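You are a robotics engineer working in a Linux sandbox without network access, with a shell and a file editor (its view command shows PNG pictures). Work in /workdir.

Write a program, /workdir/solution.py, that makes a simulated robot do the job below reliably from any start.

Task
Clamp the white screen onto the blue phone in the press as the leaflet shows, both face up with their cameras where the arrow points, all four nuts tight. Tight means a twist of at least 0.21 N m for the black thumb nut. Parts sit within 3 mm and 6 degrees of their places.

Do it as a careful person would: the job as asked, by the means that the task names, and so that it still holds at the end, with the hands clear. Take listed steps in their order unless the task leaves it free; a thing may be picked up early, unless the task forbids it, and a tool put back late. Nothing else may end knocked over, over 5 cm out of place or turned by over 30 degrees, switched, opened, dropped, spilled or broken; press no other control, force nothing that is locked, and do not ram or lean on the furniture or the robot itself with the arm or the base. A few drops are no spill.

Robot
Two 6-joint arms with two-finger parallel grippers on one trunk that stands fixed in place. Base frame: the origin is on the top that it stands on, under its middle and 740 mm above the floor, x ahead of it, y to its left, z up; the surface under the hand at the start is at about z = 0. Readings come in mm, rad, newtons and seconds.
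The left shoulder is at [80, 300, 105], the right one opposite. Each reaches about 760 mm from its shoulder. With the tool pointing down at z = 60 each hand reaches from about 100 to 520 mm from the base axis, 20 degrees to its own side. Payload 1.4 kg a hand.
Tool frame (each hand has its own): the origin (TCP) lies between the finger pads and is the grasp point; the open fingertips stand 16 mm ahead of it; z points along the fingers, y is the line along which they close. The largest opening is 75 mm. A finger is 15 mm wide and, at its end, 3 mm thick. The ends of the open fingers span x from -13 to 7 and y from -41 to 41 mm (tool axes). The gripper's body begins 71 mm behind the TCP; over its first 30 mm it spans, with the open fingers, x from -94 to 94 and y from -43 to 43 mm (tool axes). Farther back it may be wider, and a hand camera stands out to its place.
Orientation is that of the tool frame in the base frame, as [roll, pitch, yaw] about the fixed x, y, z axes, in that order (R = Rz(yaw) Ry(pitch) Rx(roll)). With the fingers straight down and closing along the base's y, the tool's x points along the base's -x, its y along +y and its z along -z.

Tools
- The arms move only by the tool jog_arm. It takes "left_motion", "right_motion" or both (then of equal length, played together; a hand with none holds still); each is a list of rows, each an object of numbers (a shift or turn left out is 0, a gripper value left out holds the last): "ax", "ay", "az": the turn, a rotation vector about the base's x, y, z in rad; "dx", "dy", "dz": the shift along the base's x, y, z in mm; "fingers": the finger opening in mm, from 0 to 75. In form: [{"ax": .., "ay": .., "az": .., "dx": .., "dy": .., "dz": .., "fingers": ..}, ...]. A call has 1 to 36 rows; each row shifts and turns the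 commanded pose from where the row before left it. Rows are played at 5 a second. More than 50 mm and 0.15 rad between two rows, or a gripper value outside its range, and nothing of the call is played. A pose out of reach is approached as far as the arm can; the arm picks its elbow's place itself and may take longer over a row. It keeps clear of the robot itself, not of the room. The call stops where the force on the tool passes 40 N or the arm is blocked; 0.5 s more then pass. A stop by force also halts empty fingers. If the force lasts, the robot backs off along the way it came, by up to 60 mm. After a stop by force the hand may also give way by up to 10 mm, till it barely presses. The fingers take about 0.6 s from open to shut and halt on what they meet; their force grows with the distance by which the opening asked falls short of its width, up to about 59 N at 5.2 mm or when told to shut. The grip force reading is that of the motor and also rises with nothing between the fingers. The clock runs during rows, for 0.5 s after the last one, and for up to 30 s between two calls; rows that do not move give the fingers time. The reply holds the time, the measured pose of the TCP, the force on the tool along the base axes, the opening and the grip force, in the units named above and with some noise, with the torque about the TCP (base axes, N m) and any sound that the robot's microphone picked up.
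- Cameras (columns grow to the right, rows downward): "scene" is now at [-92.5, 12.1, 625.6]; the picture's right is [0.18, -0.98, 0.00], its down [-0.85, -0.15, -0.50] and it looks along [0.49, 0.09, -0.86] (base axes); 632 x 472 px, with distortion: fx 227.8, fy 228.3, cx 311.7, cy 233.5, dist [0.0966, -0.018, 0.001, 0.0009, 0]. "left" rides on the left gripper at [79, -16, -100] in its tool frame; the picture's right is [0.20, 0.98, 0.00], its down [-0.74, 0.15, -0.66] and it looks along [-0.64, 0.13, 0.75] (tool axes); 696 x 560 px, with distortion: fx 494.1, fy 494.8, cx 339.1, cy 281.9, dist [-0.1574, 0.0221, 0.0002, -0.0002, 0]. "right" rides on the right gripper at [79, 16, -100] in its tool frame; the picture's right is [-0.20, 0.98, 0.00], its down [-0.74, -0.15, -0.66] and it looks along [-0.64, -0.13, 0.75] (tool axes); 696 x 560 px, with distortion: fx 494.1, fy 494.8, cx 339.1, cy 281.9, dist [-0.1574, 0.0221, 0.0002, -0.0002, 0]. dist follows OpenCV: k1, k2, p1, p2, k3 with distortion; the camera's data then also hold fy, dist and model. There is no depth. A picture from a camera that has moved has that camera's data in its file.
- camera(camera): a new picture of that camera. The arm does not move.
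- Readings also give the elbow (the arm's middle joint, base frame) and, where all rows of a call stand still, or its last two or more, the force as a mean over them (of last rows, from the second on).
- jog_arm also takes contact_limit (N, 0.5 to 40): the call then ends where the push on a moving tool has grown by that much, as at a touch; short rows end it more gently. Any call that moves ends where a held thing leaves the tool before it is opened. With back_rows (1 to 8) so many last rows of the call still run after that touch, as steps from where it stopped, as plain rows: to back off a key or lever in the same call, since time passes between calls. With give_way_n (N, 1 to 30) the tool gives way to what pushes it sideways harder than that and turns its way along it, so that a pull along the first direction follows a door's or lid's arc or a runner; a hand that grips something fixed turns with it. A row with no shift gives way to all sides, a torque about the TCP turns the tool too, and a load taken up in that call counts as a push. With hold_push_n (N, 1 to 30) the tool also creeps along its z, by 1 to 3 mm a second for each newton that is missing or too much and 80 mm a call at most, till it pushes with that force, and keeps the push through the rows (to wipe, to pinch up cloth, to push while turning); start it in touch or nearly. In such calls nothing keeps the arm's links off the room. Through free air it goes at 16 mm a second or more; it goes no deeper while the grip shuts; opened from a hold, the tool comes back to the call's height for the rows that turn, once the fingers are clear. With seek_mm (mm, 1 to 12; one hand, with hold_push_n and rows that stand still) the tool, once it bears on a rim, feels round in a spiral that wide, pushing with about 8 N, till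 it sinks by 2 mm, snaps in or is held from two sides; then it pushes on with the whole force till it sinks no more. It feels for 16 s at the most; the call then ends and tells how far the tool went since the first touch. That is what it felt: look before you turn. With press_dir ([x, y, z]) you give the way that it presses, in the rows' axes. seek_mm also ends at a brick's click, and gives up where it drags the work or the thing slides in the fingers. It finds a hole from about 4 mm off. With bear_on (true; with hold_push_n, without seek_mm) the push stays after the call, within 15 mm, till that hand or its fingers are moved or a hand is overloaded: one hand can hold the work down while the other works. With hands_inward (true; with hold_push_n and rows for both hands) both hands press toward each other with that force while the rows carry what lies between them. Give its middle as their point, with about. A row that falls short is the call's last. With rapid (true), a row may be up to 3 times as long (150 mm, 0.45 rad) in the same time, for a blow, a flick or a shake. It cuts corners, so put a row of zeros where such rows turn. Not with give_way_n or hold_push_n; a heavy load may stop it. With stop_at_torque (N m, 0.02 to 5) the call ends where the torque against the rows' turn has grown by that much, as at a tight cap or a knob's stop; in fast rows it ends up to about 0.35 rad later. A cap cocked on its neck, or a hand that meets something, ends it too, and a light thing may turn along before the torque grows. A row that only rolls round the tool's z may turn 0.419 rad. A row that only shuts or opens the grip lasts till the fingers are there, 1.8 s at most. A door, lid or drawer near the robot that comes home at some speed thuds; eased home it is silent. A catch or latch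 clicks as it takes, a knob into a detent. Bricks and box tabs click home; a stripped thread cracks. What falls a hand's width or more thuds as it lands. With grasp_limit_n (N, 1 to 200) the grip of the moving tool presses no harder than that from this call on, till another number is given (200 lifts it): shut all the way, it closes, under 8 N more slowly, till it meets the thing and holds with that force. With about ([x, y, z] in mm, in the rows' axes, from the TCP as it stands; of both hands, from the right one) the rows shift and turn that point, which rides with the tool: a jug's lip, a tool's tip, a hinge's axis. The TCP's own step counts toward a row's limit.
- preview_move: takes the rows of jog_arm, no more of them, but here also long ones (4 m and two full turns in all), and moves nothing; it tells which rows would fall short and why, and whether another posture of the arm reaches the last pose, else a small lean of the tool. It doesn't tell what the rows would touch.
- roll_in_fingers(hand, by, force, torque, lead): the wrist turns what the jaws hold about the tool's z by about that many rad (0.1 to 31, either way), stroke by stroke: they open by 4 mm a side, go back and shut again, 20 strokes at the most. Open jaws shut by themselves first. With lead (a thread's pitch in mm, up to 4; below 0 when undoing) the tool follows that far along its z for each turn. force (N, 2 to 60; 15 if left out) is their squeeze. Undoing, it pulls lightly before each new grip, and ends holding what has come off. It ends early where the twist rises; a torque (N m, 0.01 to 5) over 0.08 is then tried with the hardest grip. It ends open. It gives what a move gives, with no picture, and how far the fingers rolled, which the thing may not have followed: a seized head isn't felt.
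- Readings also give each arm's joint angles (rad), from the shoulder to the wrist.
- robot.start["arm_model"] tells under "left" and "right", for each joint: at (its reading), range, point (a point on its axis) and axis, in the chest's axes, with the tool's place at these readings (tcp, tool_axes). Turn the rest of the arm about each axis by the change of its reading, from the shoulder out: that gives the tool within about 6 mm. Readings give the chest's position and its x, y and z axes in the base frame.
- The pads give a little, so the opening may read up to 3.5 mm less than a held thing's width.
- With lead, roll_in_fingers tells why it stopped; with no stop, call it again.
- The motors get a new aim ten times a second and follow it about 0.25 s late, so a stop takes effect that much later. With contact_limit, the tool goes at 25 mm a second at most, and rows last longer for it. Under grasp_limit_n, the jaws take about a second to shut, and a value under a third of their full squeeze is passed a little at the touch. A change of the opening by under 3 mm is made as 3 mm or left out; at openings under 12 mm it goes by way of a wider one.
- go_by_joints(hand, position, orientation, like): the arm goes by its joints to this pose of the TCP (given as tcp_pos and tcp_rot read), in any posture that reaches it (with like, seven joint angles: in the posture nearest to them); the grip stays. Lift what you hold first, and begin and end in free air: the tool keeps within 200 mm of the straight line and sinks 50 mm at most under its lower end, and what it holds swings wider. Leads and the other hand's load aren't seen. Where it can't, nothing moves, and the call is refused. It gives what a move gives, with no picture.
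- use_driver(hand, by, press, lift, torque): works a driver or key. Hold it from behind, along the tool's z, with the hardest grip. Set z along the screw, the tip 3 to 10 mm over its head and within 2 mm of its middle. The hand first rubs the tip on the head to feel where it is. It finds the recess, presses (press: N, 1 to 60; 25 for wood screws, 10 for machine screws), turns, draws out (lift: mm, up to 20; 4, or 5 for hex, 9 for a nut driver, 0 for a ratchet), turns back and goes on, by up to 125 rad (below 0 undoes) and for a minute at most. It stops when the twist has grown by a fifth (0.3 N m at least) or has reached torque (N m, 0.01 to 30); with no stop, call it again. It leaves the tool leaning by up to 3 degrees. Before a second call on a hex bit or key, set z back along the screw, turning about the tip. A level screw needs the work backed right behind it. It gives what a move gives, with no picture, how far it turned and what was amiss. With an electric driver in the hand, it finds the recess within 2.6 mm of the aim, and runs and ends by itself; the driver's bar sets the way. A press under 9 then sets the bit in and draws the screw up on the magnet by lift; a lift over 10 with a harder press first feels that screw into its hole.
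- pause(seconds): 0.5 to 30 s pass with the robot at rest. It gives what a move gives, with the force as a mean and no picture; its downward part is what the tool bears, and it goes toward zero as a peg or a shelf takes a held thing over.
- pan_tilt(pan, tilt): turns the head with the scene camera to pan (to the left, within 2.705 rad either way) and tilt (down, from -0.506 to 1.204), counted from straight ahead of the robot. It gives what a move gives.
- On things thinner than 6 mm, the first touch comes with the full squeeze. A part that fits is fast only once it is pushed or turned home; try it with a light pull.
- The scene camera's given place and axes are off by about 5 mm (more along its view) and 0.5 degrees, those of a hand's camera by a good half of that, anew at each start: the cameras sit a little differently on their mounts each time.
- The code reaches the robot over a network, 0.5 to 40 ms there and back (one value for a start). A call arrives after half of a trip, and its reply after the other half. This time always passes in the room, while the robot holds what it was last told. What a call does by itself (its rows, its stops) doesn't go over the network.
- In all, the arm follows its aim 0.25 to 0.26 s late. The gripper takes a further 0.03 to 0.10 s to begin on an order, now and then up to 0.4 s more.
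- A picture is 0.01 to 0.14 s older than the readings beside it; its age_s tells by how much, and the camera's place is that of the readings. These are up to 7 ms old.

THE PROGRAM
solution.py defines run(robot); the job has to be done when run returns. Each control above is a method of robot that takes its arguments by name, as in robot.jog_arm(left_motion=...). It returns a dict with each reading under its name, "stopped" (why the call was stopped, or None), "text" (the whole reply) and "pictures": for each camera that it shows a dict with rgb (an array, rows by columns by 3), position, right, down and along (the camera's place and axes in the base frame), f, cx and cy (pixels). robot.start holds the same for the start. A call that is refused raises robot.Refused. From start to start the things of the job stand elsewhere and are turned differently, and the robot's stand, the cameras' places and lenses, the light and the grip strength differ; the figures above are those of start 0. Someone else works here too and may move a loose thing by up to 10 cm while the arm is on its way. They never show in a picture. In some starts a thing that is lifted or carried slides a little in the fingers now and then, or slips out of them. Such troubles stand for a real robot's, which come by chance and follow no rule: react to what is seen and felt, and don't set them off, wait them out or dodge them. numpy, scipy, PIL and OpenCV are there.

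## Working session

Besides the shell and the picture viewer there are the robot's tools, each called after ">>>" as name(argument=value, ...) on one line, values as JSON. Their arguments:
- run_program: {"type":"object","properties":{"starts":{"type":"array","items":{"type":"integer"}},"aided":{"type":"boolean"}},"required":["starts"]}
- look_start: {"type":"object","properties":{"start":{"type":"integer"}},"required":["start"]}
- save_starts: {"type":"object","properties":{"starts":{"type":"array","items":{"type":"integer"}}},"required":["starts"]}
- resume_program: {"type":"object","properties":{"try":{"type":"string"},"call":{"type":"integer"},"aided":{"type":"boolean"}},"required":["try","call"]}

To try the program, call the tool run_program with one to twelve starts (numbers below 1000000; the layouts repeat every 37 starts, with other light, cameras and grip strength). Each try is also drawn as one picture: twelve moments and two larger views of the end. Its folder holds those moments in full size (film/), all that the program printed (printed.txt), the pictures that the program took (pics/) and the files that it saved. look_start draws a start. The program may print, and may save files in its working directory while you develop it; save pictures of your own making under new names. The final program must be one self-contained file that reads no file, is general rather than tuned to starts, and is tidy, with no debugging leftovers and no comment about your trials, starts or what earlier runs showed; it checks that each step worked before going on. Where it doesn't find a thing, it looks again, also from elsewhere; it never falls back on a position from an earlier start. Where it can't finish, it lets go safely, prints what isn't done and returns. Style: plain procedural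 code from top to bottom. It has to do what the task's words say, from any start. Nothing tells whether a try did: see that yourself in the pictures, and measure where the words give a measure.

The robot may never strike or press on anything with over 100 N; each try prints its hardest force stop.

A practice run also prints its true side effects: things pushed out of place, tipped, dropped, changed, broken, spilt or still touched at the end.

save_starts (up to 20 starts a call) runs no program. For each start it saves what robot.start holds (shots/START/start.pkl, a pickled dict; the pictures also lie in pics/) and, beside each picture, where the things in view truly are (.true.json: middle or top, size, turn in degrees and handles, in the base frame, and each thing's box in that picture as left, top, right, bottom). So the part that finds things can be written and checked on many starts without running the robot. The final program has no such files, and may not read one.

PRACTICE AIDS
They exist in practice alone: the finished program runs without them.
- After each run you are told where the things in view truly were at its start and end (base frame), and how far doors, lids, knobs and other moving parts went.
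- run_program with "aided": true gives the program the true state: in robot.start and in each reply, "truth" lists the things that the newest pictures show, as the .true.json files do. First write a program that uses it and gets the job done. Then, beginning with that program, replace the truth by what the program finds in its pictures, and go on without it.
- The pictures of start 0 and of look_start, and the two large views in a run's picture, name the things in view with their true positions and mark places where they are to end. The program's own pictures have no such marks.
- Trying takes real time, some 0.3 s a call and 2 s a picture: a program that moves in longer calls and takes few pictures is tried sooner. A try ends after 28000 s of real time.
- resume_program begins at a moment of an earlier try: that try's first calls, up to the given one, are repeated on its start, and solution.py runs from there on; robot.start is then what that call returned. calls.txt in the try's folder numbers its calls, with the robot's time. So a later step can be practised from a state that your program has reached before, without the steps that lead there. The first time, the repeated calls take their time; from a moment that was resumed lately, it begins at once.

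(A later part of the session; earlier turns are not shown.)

```bash
cd /workdir; ls; ls src dev runs; wc -l src/* dev/*.py *.py; cat src/10_geom.py src/20_edges.py src/25_hand.py src/27_parts.py
```

```text
ba0.pkl
ba0.py
cal.py
calf.py
calp.pkl
calp.py
crop.py
dev
dv.py
lg.py
mont.py
mont2.py
mount0.pkl
pics
press.pkl
runs
sheet.py
shots
solution.py
src
start0
t1.py
t2.py
t3.py
t4.py
t5.py
t5b.py
tr.py
v
dev:
base.py
expl.py
kin.py

runs:
002_start1
004_start0
005_start0
006_start0
007_start0
008_start0

src:
10_geom.py
20_edges.py
25_hand.py
27_parts.py
30_fit.py
35_colour.py
   90 src/10_geom.py
   65 src/20_edges.py
   41 src/25_hand.py
   26 src/27_parts.py
  162 src/30_fit.py
   65 src/35_colour.py
   42 dev/base.py
   21 dev/expl.py
   38 dev/kin.py
   50 ba0.py
   40 cal.py
   40 calf.py
   35 calp.py
    6 crop.py
   40 dv.py
    9 lg.py
   12 mont.py
   10 mont2.py
   17 sheet.py
  128 solution.py
   15 t1.py
   18 t2.py
   26 t3.py
   24 t4.py
    8 t5.py
    6 t5b.py
   14 tr.py
 1048 total
import cv2
import numpy as np
from scipy.spatial.transform import Rotation

# ---------------------------------------------------------------- geometry (mm, rad; poses are 4 x 4)

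UP = np.array([0.0, 0.0, 1.0])


def unit(v):
    v = np.asarray(v, float)
    return v / (np.linalg.norm(v, axis=-1, keepdims=True) + 1e-12)


def turn(v):
    return cv2.Rodrigues(np.asarray(v, float))[0]


def turn_of(R):
    return Rotation.from_matrix(R).as_rotvec()


def pose(p=(0, 0, 0), R=None):
    T = np.eye(4)
    T[:3, 3] = p
    if R is not None:
        T[:3, :3] = R
    return T


def flat(x, y, z=0.0, yaw=0.0):
    return pose((x, y, z), turn([0, 0, yaw]))


def inv(T):
    return pose(-T[:3, :3].T @ T[:3, 3], T[:3, :3].T)


def apply(T, X):
    return np.asarray(X, float) @ T[:3, :3].T + T[:3, 3]


def step_of(T):
    return np.r_[T[:3, 3], turn_of(T[:3, :3])]


def stepped(d):
    return pose(d[:3], turn(d[3:]))


def yaw_of(T):
    return np.arctan2(T[1, 0], T[0, 0])


def tilt_of(T):
    return np.arccos(np.clip(T[2, 2], -1, 1))


def wrap(a):
    return (a + np.pi) % (2 * np.pi) - np.pi


def gap_between(A, B):
    d = step_of(inv(A) @ B)
    return np.linalg.norm(d[:3]), np.linalg.norm(d[3:])


def lifted(T, dz):
    return pose((0, 0, dz)) @ T


def rect(x0, x1, y0, y1):
    return np.array([[x0, y0], [x1, y0], [x1, y1], [x0, y1]], float)


def circle(r, x=0.0, y=0.0, n=32):
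    a = np.arange(n) * 2 * np.pi / n
    return np.c_[x + r * np.cos(a), y + r * np.sin(a)]


def rounded(a, b, r):
    t = np.linspace(0, np.pi / 2, 4)
    corners = [(a - r, b - r), (r - a, b - r), (r - a, r - b), (a - r, r - b)]
    return np.vstack([np.c_[x + r * np.cos(t + k * np.pi / 2), y + r * np.sin(t + k * np.pi / 2)]
                      for k, (x, y) in enumerate(corners)])


def at_height(poly, z):
    return np.c_[poly, np.full(len(poly), float(z))]

# ---------------------------------------------------------------- edge models
# An edge is a row: start, end, the normals of its two faces, the way out of the shape, the mix of red, green
# and blue in which the shape stands out (zeros: any), and its weight where both faces are seen.

ANY = (0, 0, 0)
DARK = (-0.58, -0.58, -0.58)
LIGHT = (0.58, 0.58, 0.58)
RED = (0.82, -0.41, -0.41)
ORANGE = (0.7, 0, -0.7)
GREEN = (-0.7, 0.7, 0)
YELLOW = (0.41, 0.41, -0.82)
BLUE = (-0.7, 0, 0.7)


def drawn(poly, z, colour, hole=False):
    """The outline of a flat mark; poly runs counterclockwise."""
    a = at_height(poly, z)
    b = np.roll(a, -1, 0)
    out = unit(np.cross(b - a, UP)) * (-1 if hole else 1)
    return [np.r_[p, q, UP, UP, o, colour, -1] for p, q, o in zip(a, b, out)], []


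def loft(rings, colour, crease=0.5, smooth=False, solid=True):
    """A body through rings (polygon, height), from the bottom up."""
    rings = [at_height(p, z) for p, z in rings]
    n = len(rings[0])
    sides = [unit(np.cross(np.roll(a, -1, 0) - a, b - a)) for a, b in zip(rings, rings[1:])]
    faces = [np.tile(-UP, (n, 1))] + sides + [np.tile(UP, (n, 1))]
    edges = []
    for k, ring in enumerate(rings):
        for i in range(n):
            f, g = faces[k][i], faces[k + 1][i]
            edges.append(np.r_[ring[i], ring[(i + 1) % n], f, g, unit(f + g), colour, crease])
            if k < len(sides):
                f, g = sides[k][i - 1], sides[k][i]
                edges.append(np.r_[ring[i], rings[k + 1][i], f, g, unit(f + g), colour, 0 if smooth else crease])
    planes = [np.r_[-UP, rings[0][0, 2]], np.r_[UP, -rings[-1][0, 2]]]
    planes += [np.r_[f, -f @ p] for ring, side in zip(rings, sides) for p, f in zip(ring, side)]
    return edges, [np.array(planes)] if solid else []


def block(poly, z0, z1, colour, **kind):
    return loft([(poly, z0), (poly, z1)], colour, **kind)


def only_hiding(piece):
    return [], piece[1]


def sample_count(length, spacing):
    return np.maximum(1, np.round(length / spacing)).astype(int)


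def make_model(pieces, spacing):
    """Points along the edges of the pieces, and the convex bodies that may hide them."""
    E = np.array([e for piece in pieces for e in piece[0]])
    length = np.linalg.norm(E[:, 3:6] - E[:, :3], axis=1)
    count = sample_count(length, spacing)
    index = np.repeat(np.arange(len(E)), count)
    t = np.concatenate([(np.arange(c) + 0.5) / c for c in count])[:, None]
    E = E[index]
    return dict(X=E[:, :3] * (1 - t) + E[:, 3:6] * t, along=unit(E[:, 3:6] - E[:, :3]), f=E[:, 6:9], g=E[:, 9:12],
                out=E[:, 12:15], colour=E[:, 15:18], crease=E[:, 18], span=(length / count)[index],
                bodies=[b for piece in pieces for b in piece[1]])

# ---------------------------------------------------------------- the gripper (tool frame)

# Sections of a finger: z, back x, front x, and its inner and outer face, counted from the opening.
FINGER = [(-66, -72, 7, 3.3, 26), (-53, -67.6, 5.8, 3.55, 25.2), (-10.8, -29.9, 5.8, 0.87, 7.6),
          (16.1, -6.6, 5.8, 0.03, 2.8)]


def finger_rings(gap, side):
    return [(rect(back, front, *sorted((side * (gap / 2 + a), side * (gap / 2 + b)))), z)
            for z, back, front, a, b in FINGER]


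def finger_model(gap):
    pieces = []
    for side in (1, -1):
        rings = finger_rings(gap, side)
        pieces.append(loft(rings[1:], DARK, crease=0, solid=False))
        pieces += [only_hiding(loft(rings[k:k + 2], DARK)) for k in range(3)]
    return make_model(pieces, 1.0)


def free_of_gripper(view, mount, gap):
    free = np.ones(view["img"].shape[:2], np.uint8)
    for side in (1, -1):
        rings = [at_height(*ring) for ring in finger_rings(gap, side)]
        for a, b in zip(rings, rings[1:]):
            X = np.vstack([a + (b - a) * t for t in np.linspace(0, 1, 4)])
            for k in range(0, 12, 4):
                hull = cv2.convexHull(np.round(project(view, apply(inv(mount), X[k:k + 8]))).astype(np.int32))
                cv2.fillConvexPoly(free, hull, 0)
    rail = project(view, apply(inv(mount), [(7, y, -58) for y in np.linspace(-75, 75, 9)]))
    cv2.fillPoly(free, [np.round(np.vstack([rail, rail[::-1] + (0, 600)])).astype(np.int32)], 0)
    return cv2.erode(free, np.ones((3, 3), np.uint8))


def nominal_mount(hand):
    s = 1 if hand == "left" else -1
    right, along = unit([0.203 * s, 0.979, 0]), unit([-0.643, 0.133 * s, 0.754])
    right = unit(right - along * (right @ along))
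    return pose((78.7, -16.45 * s, -99.4), np.c_[right, np.cross(along, right), along])

# ---------------------------------------------------------------- the parts (own frames: on their foot, z up)

SLAB_TOP, PIN_TOP, POST_TOP = 14.0, 26.0, 68.0
CORNERS = [(1, 1), (1, -1), (-1, -1), (-1, 1)]
POSTS = np.array(CORNERS) * (98.0, 35.0)
PINS = np.array(CORNERS) * (70.5, 37.0)


def arrow(tail, head, tip, shaft, wide, y):
    return np.array([[tail, -shaft], [head, -shaft], [head, -wide], [tip, 0], [head, wide], [head, shaft],
                     [tail, shaft]]) + (0, y)


def press_model():
    """x runs along the arrow."""
    slab = rect(-119.9, 119.9, -59.9, 59.9)
    pieces = [loft([(slab, 0), (slab, 12.6), (rect(-118.5, 118.5, -58.5, 58.5), SLAB_TOP)], ANY, crease=0),
              drawn(arrow(-40, 17.8, 40, 6.05, 15, 0), SLAB_TOP, ORANGE),
              drawn(arrow(-25, 11, 25, 2.4, 6, -52), SLAB_TOP, ORANGE)]
    pieces += [only_hiding(block(rect(*ends, -12, 12), 0, 5, ANY)) for ends in ((-143, -120), (120, 143))]
    for post, pin in zip(POSTS, PINS):
        rod, square = circle(3.9, *post, 24), rect(-3, 3, -3, 3) + pin
        pieces.append(loft([(rod, SLAB_TOP), (rod, 66.5), (circle(3.1, *post, 24), POST_TOP)], ANY, crease=0, smooth=True))
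        pieces.append(loft([(square, SLAB_TOP), (square, 24.2), (rect(-1.7, 1.7, -1.7, 1.7) + pin, PIN_TOP)], ANY))
    return make_model(pieces, 1.5)
```

```bash
cd /workdir; cat src/30_fit.py src/35_colour.py
```

```text
# ---------------------------------------------------------------- fitting models to pictures
# A view is a dict: img, the lens, cam (the camera's pose) and free (the pixels that the gripper leaves free).


def project(view, X):
    z = np.maximum(X[..., 2], 1.0)
    x, y = X[..., 0] / z, X[..., 1] / z
    k1, k2, p1, p2 = view["dist"][:4]
    r2 = np.minimum(x * x + y * y, 4.0)
    k = 1 + k1 * r2 + k2 * r2 * r2
    return np.stack([view["f"] * (x * k + 2 * p1 * x * y + p2 * (r2 + 2 * x * x)) + view["cx"],
                     view["fy"] * (y * k + p1 * (r2 + 2 * y * y) + 2 * p2 * x * y) + view["cy"]], -1)


def pixels_of(view, X):
    return project(view, apply(inv(view["cam"]), X))


def rays_of(view, uv):
    K = np.array([[view["f"], 0, view["cx"]], [0, view["fy"], view["cy"]], [0, 0, 1]])
    stop = (cv2.TERM_CRITERIA_COUNT, 20, 0)
    xy = cv2.undistortPointsIter(np.asarray(uv, float).reshape(-1, 1, 2), K, view["dist"], None, None, stop)
    return unit(np.c_[xy.reshape(-1, 2), np.ones(len(xy))]) @ view["cam"][:3, :3].T


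def on_level(view, uv, z):
    """Where the rays through these pixels meet the height z."""
    d, eye = rays_of(view, uv), view["cam"][:3, 3]
    return eye + d * ((z - eye[2]) / np.minimum(d[:, 2], -1e-3))[:, None]


def mask_at(mask, uv):
    u, v = np.round(uv[..., 0]).astype(int), np.round(uv[..., 1]).astype(int)
    inside = (u >= 2) & (v >= 2) & (u < mask.shape[1] - 2) & (v < mask.shape[0] - 2)
    return inside & (mask[np.where(inside, v, 0), np.where(inside, u, 0)] > 0)


def hidden_by(bodies, X, eye):
    """Which of the points lie behind one of the convex bodies."""
    hidden = np.zeros(len(X), bool)
    for planes in bodies:
        a, b = X @ planes[:, :3].T + planes[:, 3], planes[:, :3] @ eye + planes[:, 3]
        t = a / np.where(np.abs(a - b) < 1e-9, 1e-9, a - b)
        enter = np.where((a > 0) & (b <= 0), t, 0).max(1)
        leave = np.where((a <= 0) & (b > 0), t, 1).min(1)
        hidden |= (enter < leave) & ~((a > 0) & (b > 0)).any(1)
    return hidden


def visible_edges(view, model, T, others=()):
    """The model's points in sight at pose T: index, pixel, outward normal in the picture, colour and weight."""
    C = inv(view["cam"]) @ T
    eye = inv(C)[:3, 3]
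    to_eye = unit(eye - model["X"])
    f, g = (model["f"] * to_eye).sum(1) > 0, (model["g"] * to_eye).sum(1) > 0
    fold = f & g & (model["crease"] > 0)
    i = np.flatnonzero((f != g) | fold | (f & (model["crease"] < 0)))
    X = apply(C, model["X"][i])
    uv = project(view, X)
    keep = (X[:, 2] > 20) & mask_at(view["free"], uv)
    i, X, uv = i[keep], X[keep], uv[keep]
    near = model["X"][i] + 0.15 * model["out"][i] + 0.3 * to_eye[i]
    keep = ~hidden_by(model["bodies"], near, eye)
    for other, S in others:
        rel = inv(S) @ T
        keep &= ~hidden_by(other["bodies"], apply(rel, near), apply(rel, eye))
    i, X, uv = i[keep], X[keep], uv[keep]
    tangent = (project(view, X + 0.1 * model["along"][i] @ C[:3, :3].T) - uv) / 0.1
    normal = unit(tangent[:, ::-1] * (1, -1))
    outward = project(view, X + 0.1 * model["out"][i] @ C[:3, :3].T) - uv
    normal *= np.where((normal * outward).sum(1) < 0, -1, 1)[:, None]
    weight = np.minimum(np.linalg.norm(tangent, axis=1) * model["span"][i] / 4, 2)
    weight *= np.where(fold[i], model["crease"][i], 1)
    return i, uv, normal, model["colour"][i] * ~fold[i, None], weight


def edge_strength(view, uv, normal, colour, reach):
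    """For each point, how strongly an edge shows at each pixel from -reach to reach along its normal."""
    s = np.arange(-reach - 2, reach + 3, dtype=np.float32)
    line = uv[:, None] + s[:, None] * normal[:, None]
    side = (normal[:, ::-1] * (1, -1))[:, None]
    profile = 0
    for k in (-1.2, 0, 1.2):
        at = (line + k * side).astype(np.float32)
        profile = profile + cv2.remap(view["img"], at, None, cv2.INTER_LINEAR, borderMode=cv2.BORDER_REPLICATE) / 3
    slope = (profile[:, :-2] - profile[:, 2:]) / (profile[:, 1:-1].mean(2, keepdims=True) * 0.15 + 100) * 115
    signed = (slope * colour[:, None]).sum(2)
    strength = np.where(colour.any(1)[:, None], signed, np.linalg.norm(slope, axis=2))
    return strength * mask_at(view["free"], line[:, 1:-1])


def find_edges(view, uv, normal, colour, reach):
    """The offset of the likeliest edge along each normal, and how far it can be trusted (0 to 1)."""
    g = edge_strength(view, uv, normal, colour, reach)
    a, b, c = g[:, :-2], g[:, 1:-1], g[:, 2:]
    s = np.arange(-reach, reach + 1)
    peak = (b >= a) & (b > c) & (a != 0) & (c != 0)
    k = np.argmax(np.where(peak, b, 0) * np.exp(-0.7 * (s / reach) ** 2), 1)
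    rows = np.arange(len(uv))
    a, b, c, peak = a[rows, k], b[rows, k], c[rows, k], peak[rows, k]
    offset = s[k] + 0.5 * (a - c) / np.minimum(a - 2 * b + c, -1e-6)
    return np.where(peak, offset, 0), peak * np.clip((b - 4) / 14, 0, 1)


def edge_rows(view, C, X, normal):
    """How far each edge point moves along its normal for a small step of the model in its own frame."""
    Xc = apply(C, X)
    uv = project(view, Xc)
    J = np.stack([((project(view, Xc + 0.01 * C[:3, k]) - uv) * normal).sum(1) / 0.01 for k in range(3)], 1)
    return np.c_[J, np.cross(X, J)]


def spread(*sigma):
    """The information of a pose that is known to so many mm (three) and degrees (three)."""
    return np.diag(1 / np.r_[sigma[:3], np.radians(sigma[3:])] ** 2)


def fit(view, model, T, prior, reaches=(8, 5, 3, 3), others=(), mean=None):
    """Draws the pose T to the picture's edges; prior is the information that ties it to mean (or to T)."""
    mean = T if mean is None else mean
    result = dict(T=T, info=np.zeros((6, 6)), match=0.0, length=0.0)
    for reach in reaches:
        i, uv, normal, colour, weight = visible_edges(view, model, T, others)
        if len(i) < 8:
            break
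        offset, trust = find_edges(view, uv, normal, colour, reach)
        J = edge_rows(view, inv(view["cam"]) @ T, model["X"][i], normal)
        off_mean = step_of(inv(T) @ mean)
        d = np.zeros(6)
        for scale in np.geomspace(reach, max(0.5, reach / 6), 6):
            w = weight * trust / (1 + ((offset - J @ d) / scale) ** 2) ** 2
            info = J.T @ (J * w[:, None])
            d = np.linalg.solve(info + prior, J.T @ (w * offset) + prior @ off_mean)
        T = T @ stepped(d)
        hit = weight * trust * (np.abs(offset - J @ d) < 1.0)
        result = dict(T=T, info=info, match=hit.sum() / weight.sum(), length=4 * hit.sum())
    return result


def slid_to_edges(view, model, T, shift, others=()):
    """Slides the model over the picture by up to shift pixels; gives how well it lies at best, and its pose."""
    i, uv, normal, colour, weight = visible_edges(view, model, T, others)
    if len(i) < 8:
        return 0.0, T
    if "slopes" not in view:
        soft = cv2.GaussianBlur(view["img"], (0, 0), 1.4)
        view["slopes"] = [cv2.Sobel(soft, -1, *d) / 4 * (view["free"][..., None] > 0) for d in ((1, 0), (0, 1))]
    k = slice(None, None, 1 + len(i) // 250)
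    uv, normal, colour, weight = uv[k], normal[k], colour[k], weight[k]
    steps = np.arange(-shift, shift + 1, 2 if shift < 30 else 3)
    grid = np.stack(np.meshgrid(steps, steps), -1).reshape(-1, 2)
    at = (uv[:, None] + grid).astype(np.float32)
    gx, gy = [cv2.remap(g, at, None, cv2.INTER_NEAREST) for g in view["slopes"]]
    slope = -gx * normal[:, None, :1] - gy * normal[:, None, 1:]
    signed = np.einsum("nkc,nc->nk", slope, colour)
    strength = np.where(colour.any(1)[:, None], signed, np.linalg.norm(slope, axis=2))
    score = weight @ np.clip(strength / 20, -0.3, 1) / weight.sum()
    best = np.argmax(score * (1 - 0.1 * (grid ** 2).sum(1) / max(shift, 1) ** 2))
    distance = np.linalg.norm(apply(T, model["X"][i]).mean(0) - view["cam"][:3, 3])
    before, after = rays_of(view, [uv.mean(0), uv.mean(0) + grid[best]])
    return score[best], pose((after - before) * distance) @ T

# ---------------------------------------------------------------- colours (the table top is scaled to a grey of 150)


def coloured(view, name):
    r, g, b = np.moveaxis(view["img"] + 4, 2, 0)
    if name == "dark":
        light = (r + g + b) / 3
        size = 2 * int(view["f"] ** 2 / 5000 + 4) + 1
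        around = cv2.morphologyEx(light * view["free"], cv2.MORPH_CLOSE, np.ones((size, size), np.uint8))
        mask = (light < np.clip(0.55 * around, 45, 85)) & (r < 1.35 * g) & (g < 1.35 * r + 3)
    else:
        mask = {"green": (g > 1.45 * r) & (g > 1.1 * b) & (g > 28), "red": (r > 1.9 * g) & (g < 1.5 * b) & (r > 45),
                "orange": (r > 1.2 * g) & (g > 1.2 * b), "yellow": (g > 1.8 * b) & (r < 1.3 * g) & (g > 70)}[name]
    return (mask * view["free"]).astype(np.uint8)


def blobs(view, mask, z, least, most):
    """Patches of a mask that cover so many square mm at the height z: their middle, area, long way and size."""
    count, labels, stats, _ = cv2.connectedComponentsWithStats(mask)
    found = []
    for k in range(1, count):
        if stats[k, 4] < 4:
            continue
        uv = np.argwhere(labels == k)[:, ::-1].astype(float)
        uv = uv[::1 + len(uv) // 3000]
        X, du, dv = [on_level(view, uv + d, z)[:, :2] for d in ((0, 0), (1, 0), (0, 1))]
        du, dv = du - X, dv - X
        cell = np.abs(du[:, 0] * dv[:, 1] - du[:, 1] * dv[:, 0]) + 1e-9
        area = cell.mean() * stats[k, 4]
        if least < area < most and np.abs(X).max() < 1200:
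            middle = np.average(X, 0, cell)
            sizes, ways = np.linalg.eigh(np.cov(X.T, aweights=cell))
            found.append(dict(at=middle, area=area, yaw=np.arctan2(ways[1, 1], ways[0, 1]),
                              size=np.sqrt(12 * np.maximum(sizes[::-1], 0)), pixel=uv.mean(0), points=X))
    return found


def table_colour(view):
    grid = [(x, y, 0) for x in range(90, 420, 10) for y in range(-230, 231, 10)]
    uv = pixels_of(view, grid)
    ahead = apply(inv(view["cam"]), grid)[:, 2] > 50
    u, v = np.round(uv[ahead & mask_at(view["free"], uv)]).astype(int).T
    colours = view["img"][v, u]
    colours = colours[colours.sum(1) > 0.6 * np.percentile(colours.sum(1), 80)]
    tint = colours / colours.sum(1, keepdims=True)
    crowd = (np.linalg.norm(tint[::5, None] - tint, axis=2) < 0.012)
    warm = np.argsort(tint[::5, 0] - tint[::5, 2]).argsort() / len(crowd)
    return np.median(colours[crowd[np.argmax(crowd.sum(1) * (0.2 + warm))]], 0)


def best_fit(view, model, guesses, prior, shift, reaches, others=(), keep=3):
    """Tries the guessed poses and gives the fit that matches best."""
    slid = [(*slid_to_edges(view, model, T, shift, others), T) for T in guesses]
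    slid.sort(key=lambda s: -s[0])
    fits = [fit(view, model, T, prior, reaches, others, mean) for _, T, mean in slid[:keep]]
    return max(fits, key=lambda f: f["match"], default=dict(T=None, match=0.0, length=0.0))


def find_press(view):
    guesses = [flat(*b["at"], 0, b["yaw"] + a) for b in blobs(view, coloured(view, "orange"), SLAB_TOP, 300, 2500)
               for a in (0, np.pi)]
    return best_fit(view, PRESS, guesses, spread(20, 20, 3, 0.5, 0.5, 10), 4, (5, 4, 3, 2, 2), keep=4)


PRESS = press_model()
```

```bash
cd /workdir; cat dv.py dev/base.py dev/kin.py dev/expl.py lg.py cal.py
```

```text
import glob,json,pickle,sys,time
for f in sorted(glob.glob('/workdir/src/[0-9]*.py')):
    exec(compile(open(f).read(),f,'exec'))
from sheet import sheet
np.set_printoptions(precision=2,suppress=True,linewidth=200)
def rawview(p):
    R=np.array([p['right'],p['down'],p['along']]).T; U,_,V=np.linalg.svd(R)
    im=p['rgb']
    return dict(rgb=im,img=cv2.GaussianBlur(im.astype(np.float32),(0,0),0.7),f=p['f'],fy=p['fy'],cx=p['cx'],cy=p['cy'],dist=np.array(p['dist'],float),cam=pose(p['position'],U@V),free=np.ones(im.shape[:2],np.uint8))
def fileview(path):
    p=json.load(open(path+'.json')); p['rgb']=cv2.imread(path+'.png')[:,:,::-1].copy(); return rawview(p)
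def overlay(view,items,s=2,gamma=0.7,crop=None,reach=3,rot=True):
    im=(255*(view['rgb'][:,:,::-1]/255.)**gamma).astype(np.uint8)
    im=cv2.resize(im,None,fx=s,fy=s,interpolation=cv2.INTER_CUBIC)
    for it in items:
        model,T=it[:2]
        i,uv,n,c,w=visible_edges(view,model,T,it[2] if len(it)>2 else ())
        if not len(i): continue
        o,t=find_edges(view,uv,n,c,reach)
        for u,oo,tt in zip(uv,o,t):
            col=(0,255,0) if abs(oo)<0.5 and tt>0.3 else (0,255,255) if abs(oo)<1 and tt>0.3 else (255,0,0) if tt<=0.3 else (0,0,255)
            cv2.circle(im,(int(((u[0]+.5)*s-.5)*16),int(((u[1]+.5)*s-.5)*16)),14,col,-1,cv2.LINE_AA,4)
    if crop is not None:
        x,y,r=[int(v*s) for v in crop]; im=np.pad(im,((r,r),(r,r),(0,0)))[max(y,0):y+2*r,max(x,0):x+2*r]
    return im[::-1,::-1].copy() if rot else im
def mount_fit(views,h,gaps):
    M=nominal_mount(h); T=None
    c=M[:3,3]; A=np.eye(6); A[:3,3:]=-np.array([[0,-c[2],c[1]],[c[2],0,-c[0]],[-c[1],c[0],0]])
    info=A.T@spread(2.5,2.5,3.5,0.25,0.25,0.25)@A; mean=np.eye(4)
    for v,g in zip(views,gaps):
        v=dict(v); v['cam']=M; v['free']=np.ones_like(v['free']); v['free'][440:]=0
        m=finger_model(g)
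        if T is None:
            sc,T=slid_to_edges(v,m,np.eye(4),28); T=fit(v,m,T,info,(12,8,6,4),mean=mean)['T']
        r=fit(v,m,T,info,(3,2,2),mean=mean); T=mean=r['T']; info=info+r['info']
    return inv(T)@M
def toolpose(last,h): return pose(last[h+'_tcp_pos'],Rotation.from_euler('xyz',last[h+'_tcp_rot']).as_matrix())
def balanced(v,tab=None):
    tab=table_colour(v) if tab is None else tab
    v['img']=(v['img']*(150/tab)).astype(np.float32); v['tab']=tab; return v
import numpy as np, cv2, pickle, os, time
from scipy.spatial.transform import Rotation as Rot
DOWN=np.diag([-1.,1.,-1.])
def Rz(a): return Rot.from_rotvec([0,0,a]).as_matrix()
def Ry(a): return Rot.from_rotvec([0,a,0]).as_matrix()
def Rx(a): return Rot.from_rotvec([a,0,0]).as_matrix()
S={}
LOG=[]
def init(robot):
    S['robot']=robot; S['last']=robot.start
def pose(h):
    r=S['last']; return np.array(r[h+'_tcp_pos'],float), Rot.from_euler('xyz',r[h+'_tcp_rot']).as_matrix()
def note(r):
    if 'left_tcp_pos' in r: S['last']=r
    return r
def rows_to(dp,rv,step=40,astep=0.14,fingers=None,hold=0):
    n=max(1,int(np.ceil(max(np.linalg.norm(dp)/step,np.linalg.norm(rv)/astep))))
    rows=[dict(zip(('dx','dy','dz','ax','ay','az'),[float(x) for x in np.r_[dp,rv]/n])) for i in range(n)]
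    rows+=[{'dx':0.} for i in range(hold)]
    if fingers is not None:
        for r in rows: r['fingers']=float(fingers)
    return rows
def jog(h,rows,**k):
    return note(S['robot'].jog_arm(**{h+'_motion':rows},**k))
def goto(h,p,R,fingers=None,verbose=True,hold=1,**k):
    p0,R0=pose(h)
    r=jog(h,rows_to(np.array(p)-p0,Rot.from_matrix(R@R0.T).as_rotvec(),fingers=fingers,hold=hold),**k)
    p1,R1=pose(h)
    if verbose: print('goto',h,np.round(p,1),'err',np.round(p1-p,1),np.round(np.degrees(Rot.from_matrix(R1@R.T).as_rotvec()),2),'F',r[h+'_wrist_force'],r['stopped'],'t',r['clock'])
    return r
def snap(c,name=''):
    r=S['robot'].camera(camera=c)
    note(r)
    LOG.append(dict(name=name,cam=c,reply=r,last={k:v for k,v in S['last'].items() if k!='pictures'}))
    return r['pictures'][c]
def dump():
    pickle.dump(LOG,open('log.pkl','wb'))
CAMP={'left':np.array([79,-16,-100.]),'right':np.array([79,16,-100.])}
CAMR={'left':np.array([[0.20,0.98,0],[-0.74,0.15,-0.66],[-0.64,0.13,0.75]]).T,'right':np.array([[-0.20,0.98,0],[-0.74,-0.15,-0.66],[-0.64,-0.13,0.75]]).T}
def view_pose(h,target,dist,R):
    """tool position so that the camera looks at target from dist with tool orientation R"""
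    return np.array(target)-R@CAMR[h][:,2]*dist-R@CAMP[h]
JI=[0,1,3,4,5,6]
ARM={}
def arm_init(start):
    for h in ('left','right'):
        m=start['arm_model'][h]
        ax=np.array(m['axis'])[JI]; ax/=np.linalg.norm(ax,axis=1)[:,None]
        c=np.array(start['chest position'])
        U,_,Vt=np.linalg.svd(np.array(m['tool_axes']).T)
        ARM[h]=dict(at=np.array(m['at'])[JI],lim=np.array(m['range'])[JI],pt=np.array(m['point'])[JI]+c,ax=ax,tcp=np.array(m['tcp'])+c,R=U@Vt)
def rodr(a,t):
    K=np.array([[0,-a[2],a[1]],[a[2],0,-a[0]],[-a[1],a[0],0]])
    return np.eye(3)+np.sin(t)*K+(1-np.cos(t))*K@K
def fk(h,q):
    a=ARM[h]; R=np.eye(3); t=np.zeros(3); P=[];A=[]
    for i in range(6):
        P.append(R@a['pt'][i]+t); A.append(R@a['ax'][i])
        Ri=rodr(a['ax'][i],q[i]-a['at'][i])
        t=R@(a['pt'][i]-Ri@a['pt'][i])+t; R=R@Ri
    return R@a['tcp']+t,R@a['R'],np.array(P),np.array(A)
def jac(h,q):
    p,R,P,A=fk(h,q)
    return p,R,np.vstack([np.cross(A,p-P).T,A.T])
def ik(h,p,R,q0=None):
    a=ARM[h]; q=np.array(a['at'] if q0 is None else q0,float)
    if q0 is None:
        s=1 if h=='left' else -1
        q=np.array([-s*np.arctan2(p[1]-a['pt'][0][1],p[0]-a['pt'][0][0]),0.5,1.1,1.2,1.57,0])
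    W=np.array([1,1,1,200,200,200.])
    for it in range(60):
        pc,Rc,J=jac(h,q)
        e=np.r_[p-pc,cv2.Rodrigues(R@Rc.T)[0].ravel()]*W
        if np.abs(e).max()<0.05: break
        J=J*W[:,None]
        dq=np.linalg.solve(J.T@J+25*np.eye(6),J.T@e)
        q=q+dq*min(1,0.5/np.abs(dq).max())
    margin=np.minimum(q-a['lim'][:,0],a['lim'][:,1]-q)
    return q,(margin.min() if np.abs(e).max()<0.5 else -9)
def joints(h): return np.array(S['last'][h+'_joint angles'])[JI]
np.set_printoptions(precision=2,suppress=True,linewidth=200)
CMD={}
def mv(h,p,R,fingers=None,**k):
    if h not in CMD: CMD[h]=pose(h)
    p0,R0=CMD[h]; p=np.array(p,float)
    r=jog(h,rows_to(p-p0,Rot.from_matrix(R@R0.T).as_rotvec(),fingers=fingers,hold=1),**k)
    CMD[h]=(p,R)
    if 'out of reach' in r['text'] or r['stopped']:
        print('SHORT',p,pose(h)[0],[l for l in r['text'].split('\n') if 'reach' in l],r['stopped']); CMD[h]=pose(h)
    return r
def look(h,tgt,d,tilt,yaw=None,pix=(340,130),name='',side=0,absyaw=None):
    tgt=np.array(tgt,float)
    s=1 if h=='left' else -1
    y0=np.arctan2(tgt[1]-300*s,tgt[0]-60)
    yaw=y0+(yaw or 0) if absyaw is None else absyaw
    R=Rz(yaw)@Ry(-tilt)@Rx(side)@DOWN
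    ray=np.array([(pix[0]-339)/494,(pix[1]-282)/494,1]); ray/=np.linalg.norm(ray)
    p=tgt-R@CAMR[h]@ray*d-R@CAMP[h]
    q,m=ik(h,p,R)
    if m<0.03: print(name,'margin',round(m,2),np.round(p)); return
    mv(h,p,R); snap(h,name)
import pickle,numpy as np,cv2
from sheet import sheet
def load(run): return pickle.load(open(f'runs/{run}/log.pkl','rb'))
def pic(l): return l['reply']['pictures'][l['cam']]
def bgr(l,gamma=1,tag=None):
    im=pic(l)['rgb'][::-1,::-1,::-1].copy()
    if gamma!=1: im=(255*(im/255.)**gamma).astype(np.uint8)
    if tag is not None: cv2.putText(im,str(tag),(5,18),0,0.6,(0,255,255),2)
    return im
from dv import *
import dv
def calibrate(builder,P,free,obs,poses,priors,iters=6,reaches=None,psig=None,verbose=True):
    """obs: list of (view,posekey,args[,others]); poses: key->T; priors: key->(mean,info)"""
    P=dict(P); P0=dict(P); keys=list(poses); nf=len(free)
    orig=dv.sample_count
    for it in range(iters):
        reach=(reaches or [6,4,3,2,2,2,2,2,2,2])[it]
        n=nf+6*len(keys); H=np.zeros((n,n)); b=np.zeros(n); cache={}; tot=[0,0,0]
        for o in obs:
            view,key,args=o[:3]
            if args not in cache:
                st=[]
                def sc(l,s): st.append(orig(l,s)); return st[-1]
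                dv.sample_count=sc; m=builder(P,*args); dv.sample_count=lambda l,s: st[0]
                D=[(builder({**P,k:P[k]+0.01},*args)['X']-m['X'])/0.01 for k in free]
                dv.sample_count=orig
                cache[args]=(m,D)
            m,D=cache[args]; T=poses[key]
            i,uv,nm,c,w=visible_edges(view,m,T,o[3] if len(o)>3 else ())
            if len(i)<8: continue
            off,tr=find_edges(view,uv,nm,c,reach)
            J=edge_rows(view,inv(view['cam'])@T,m['X'][i],nm)
            Jp=np.stack([(J[:,:3]*d[i]).sum(1) for d in D],1) if nf else np.zeros((len(i),0))
            ww=w*tr/(1+(off/max(0.6,reach/3))**2)**2
            k=keys.index(key); idx=np.r_[np.arange(nf),nf+6*k+np.arange(6)]
            A=np.c_[Jp,J]; H[np.ix_(idx,idx)]+=A.T@(A*ww[:,None]); b[idx]+=A.T@(ww*off)
            tot[0]+=(ww*off**2).sum(); tot[1]+=ww.sum(); tot[2]+=w.sum()
        for j,k in enumerate(free):
            s=(psig or {}).get(k,3.); H[j,j]+=1/s**2; b[j]+=(P0[k]-P[k])/s**2
        for k,key in enumerate(keys):
            mean,info=priors[key]; sl=slice(nf+6*k,nf+6*k+6)
            H[sl,sl]+=info; b[sl]+=info@step_of(inv(poses[key])@mean)
        d=np.linalg.solve(H,b)
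        for j,k in enumerate(free): P[k]+=d[j]
        for k,key in enumerate(keys): poses[key]=poses[key]@stepped(d[nf+6*k:nf+6*k+6])
        if verbose: print('it',it,'rms %.3f frac %.2f'%(np.sqrt(tot[0]/tot[1]),tot[1]/tot[2]))
    sd=np.sqrt(np.diag(np.linalg.inv(H)))[:nf]
    print(' '.join('%s=%.2f(%.2f)'%(k,P[k],s) for k,s in zip(free,sd)))
    return P
```

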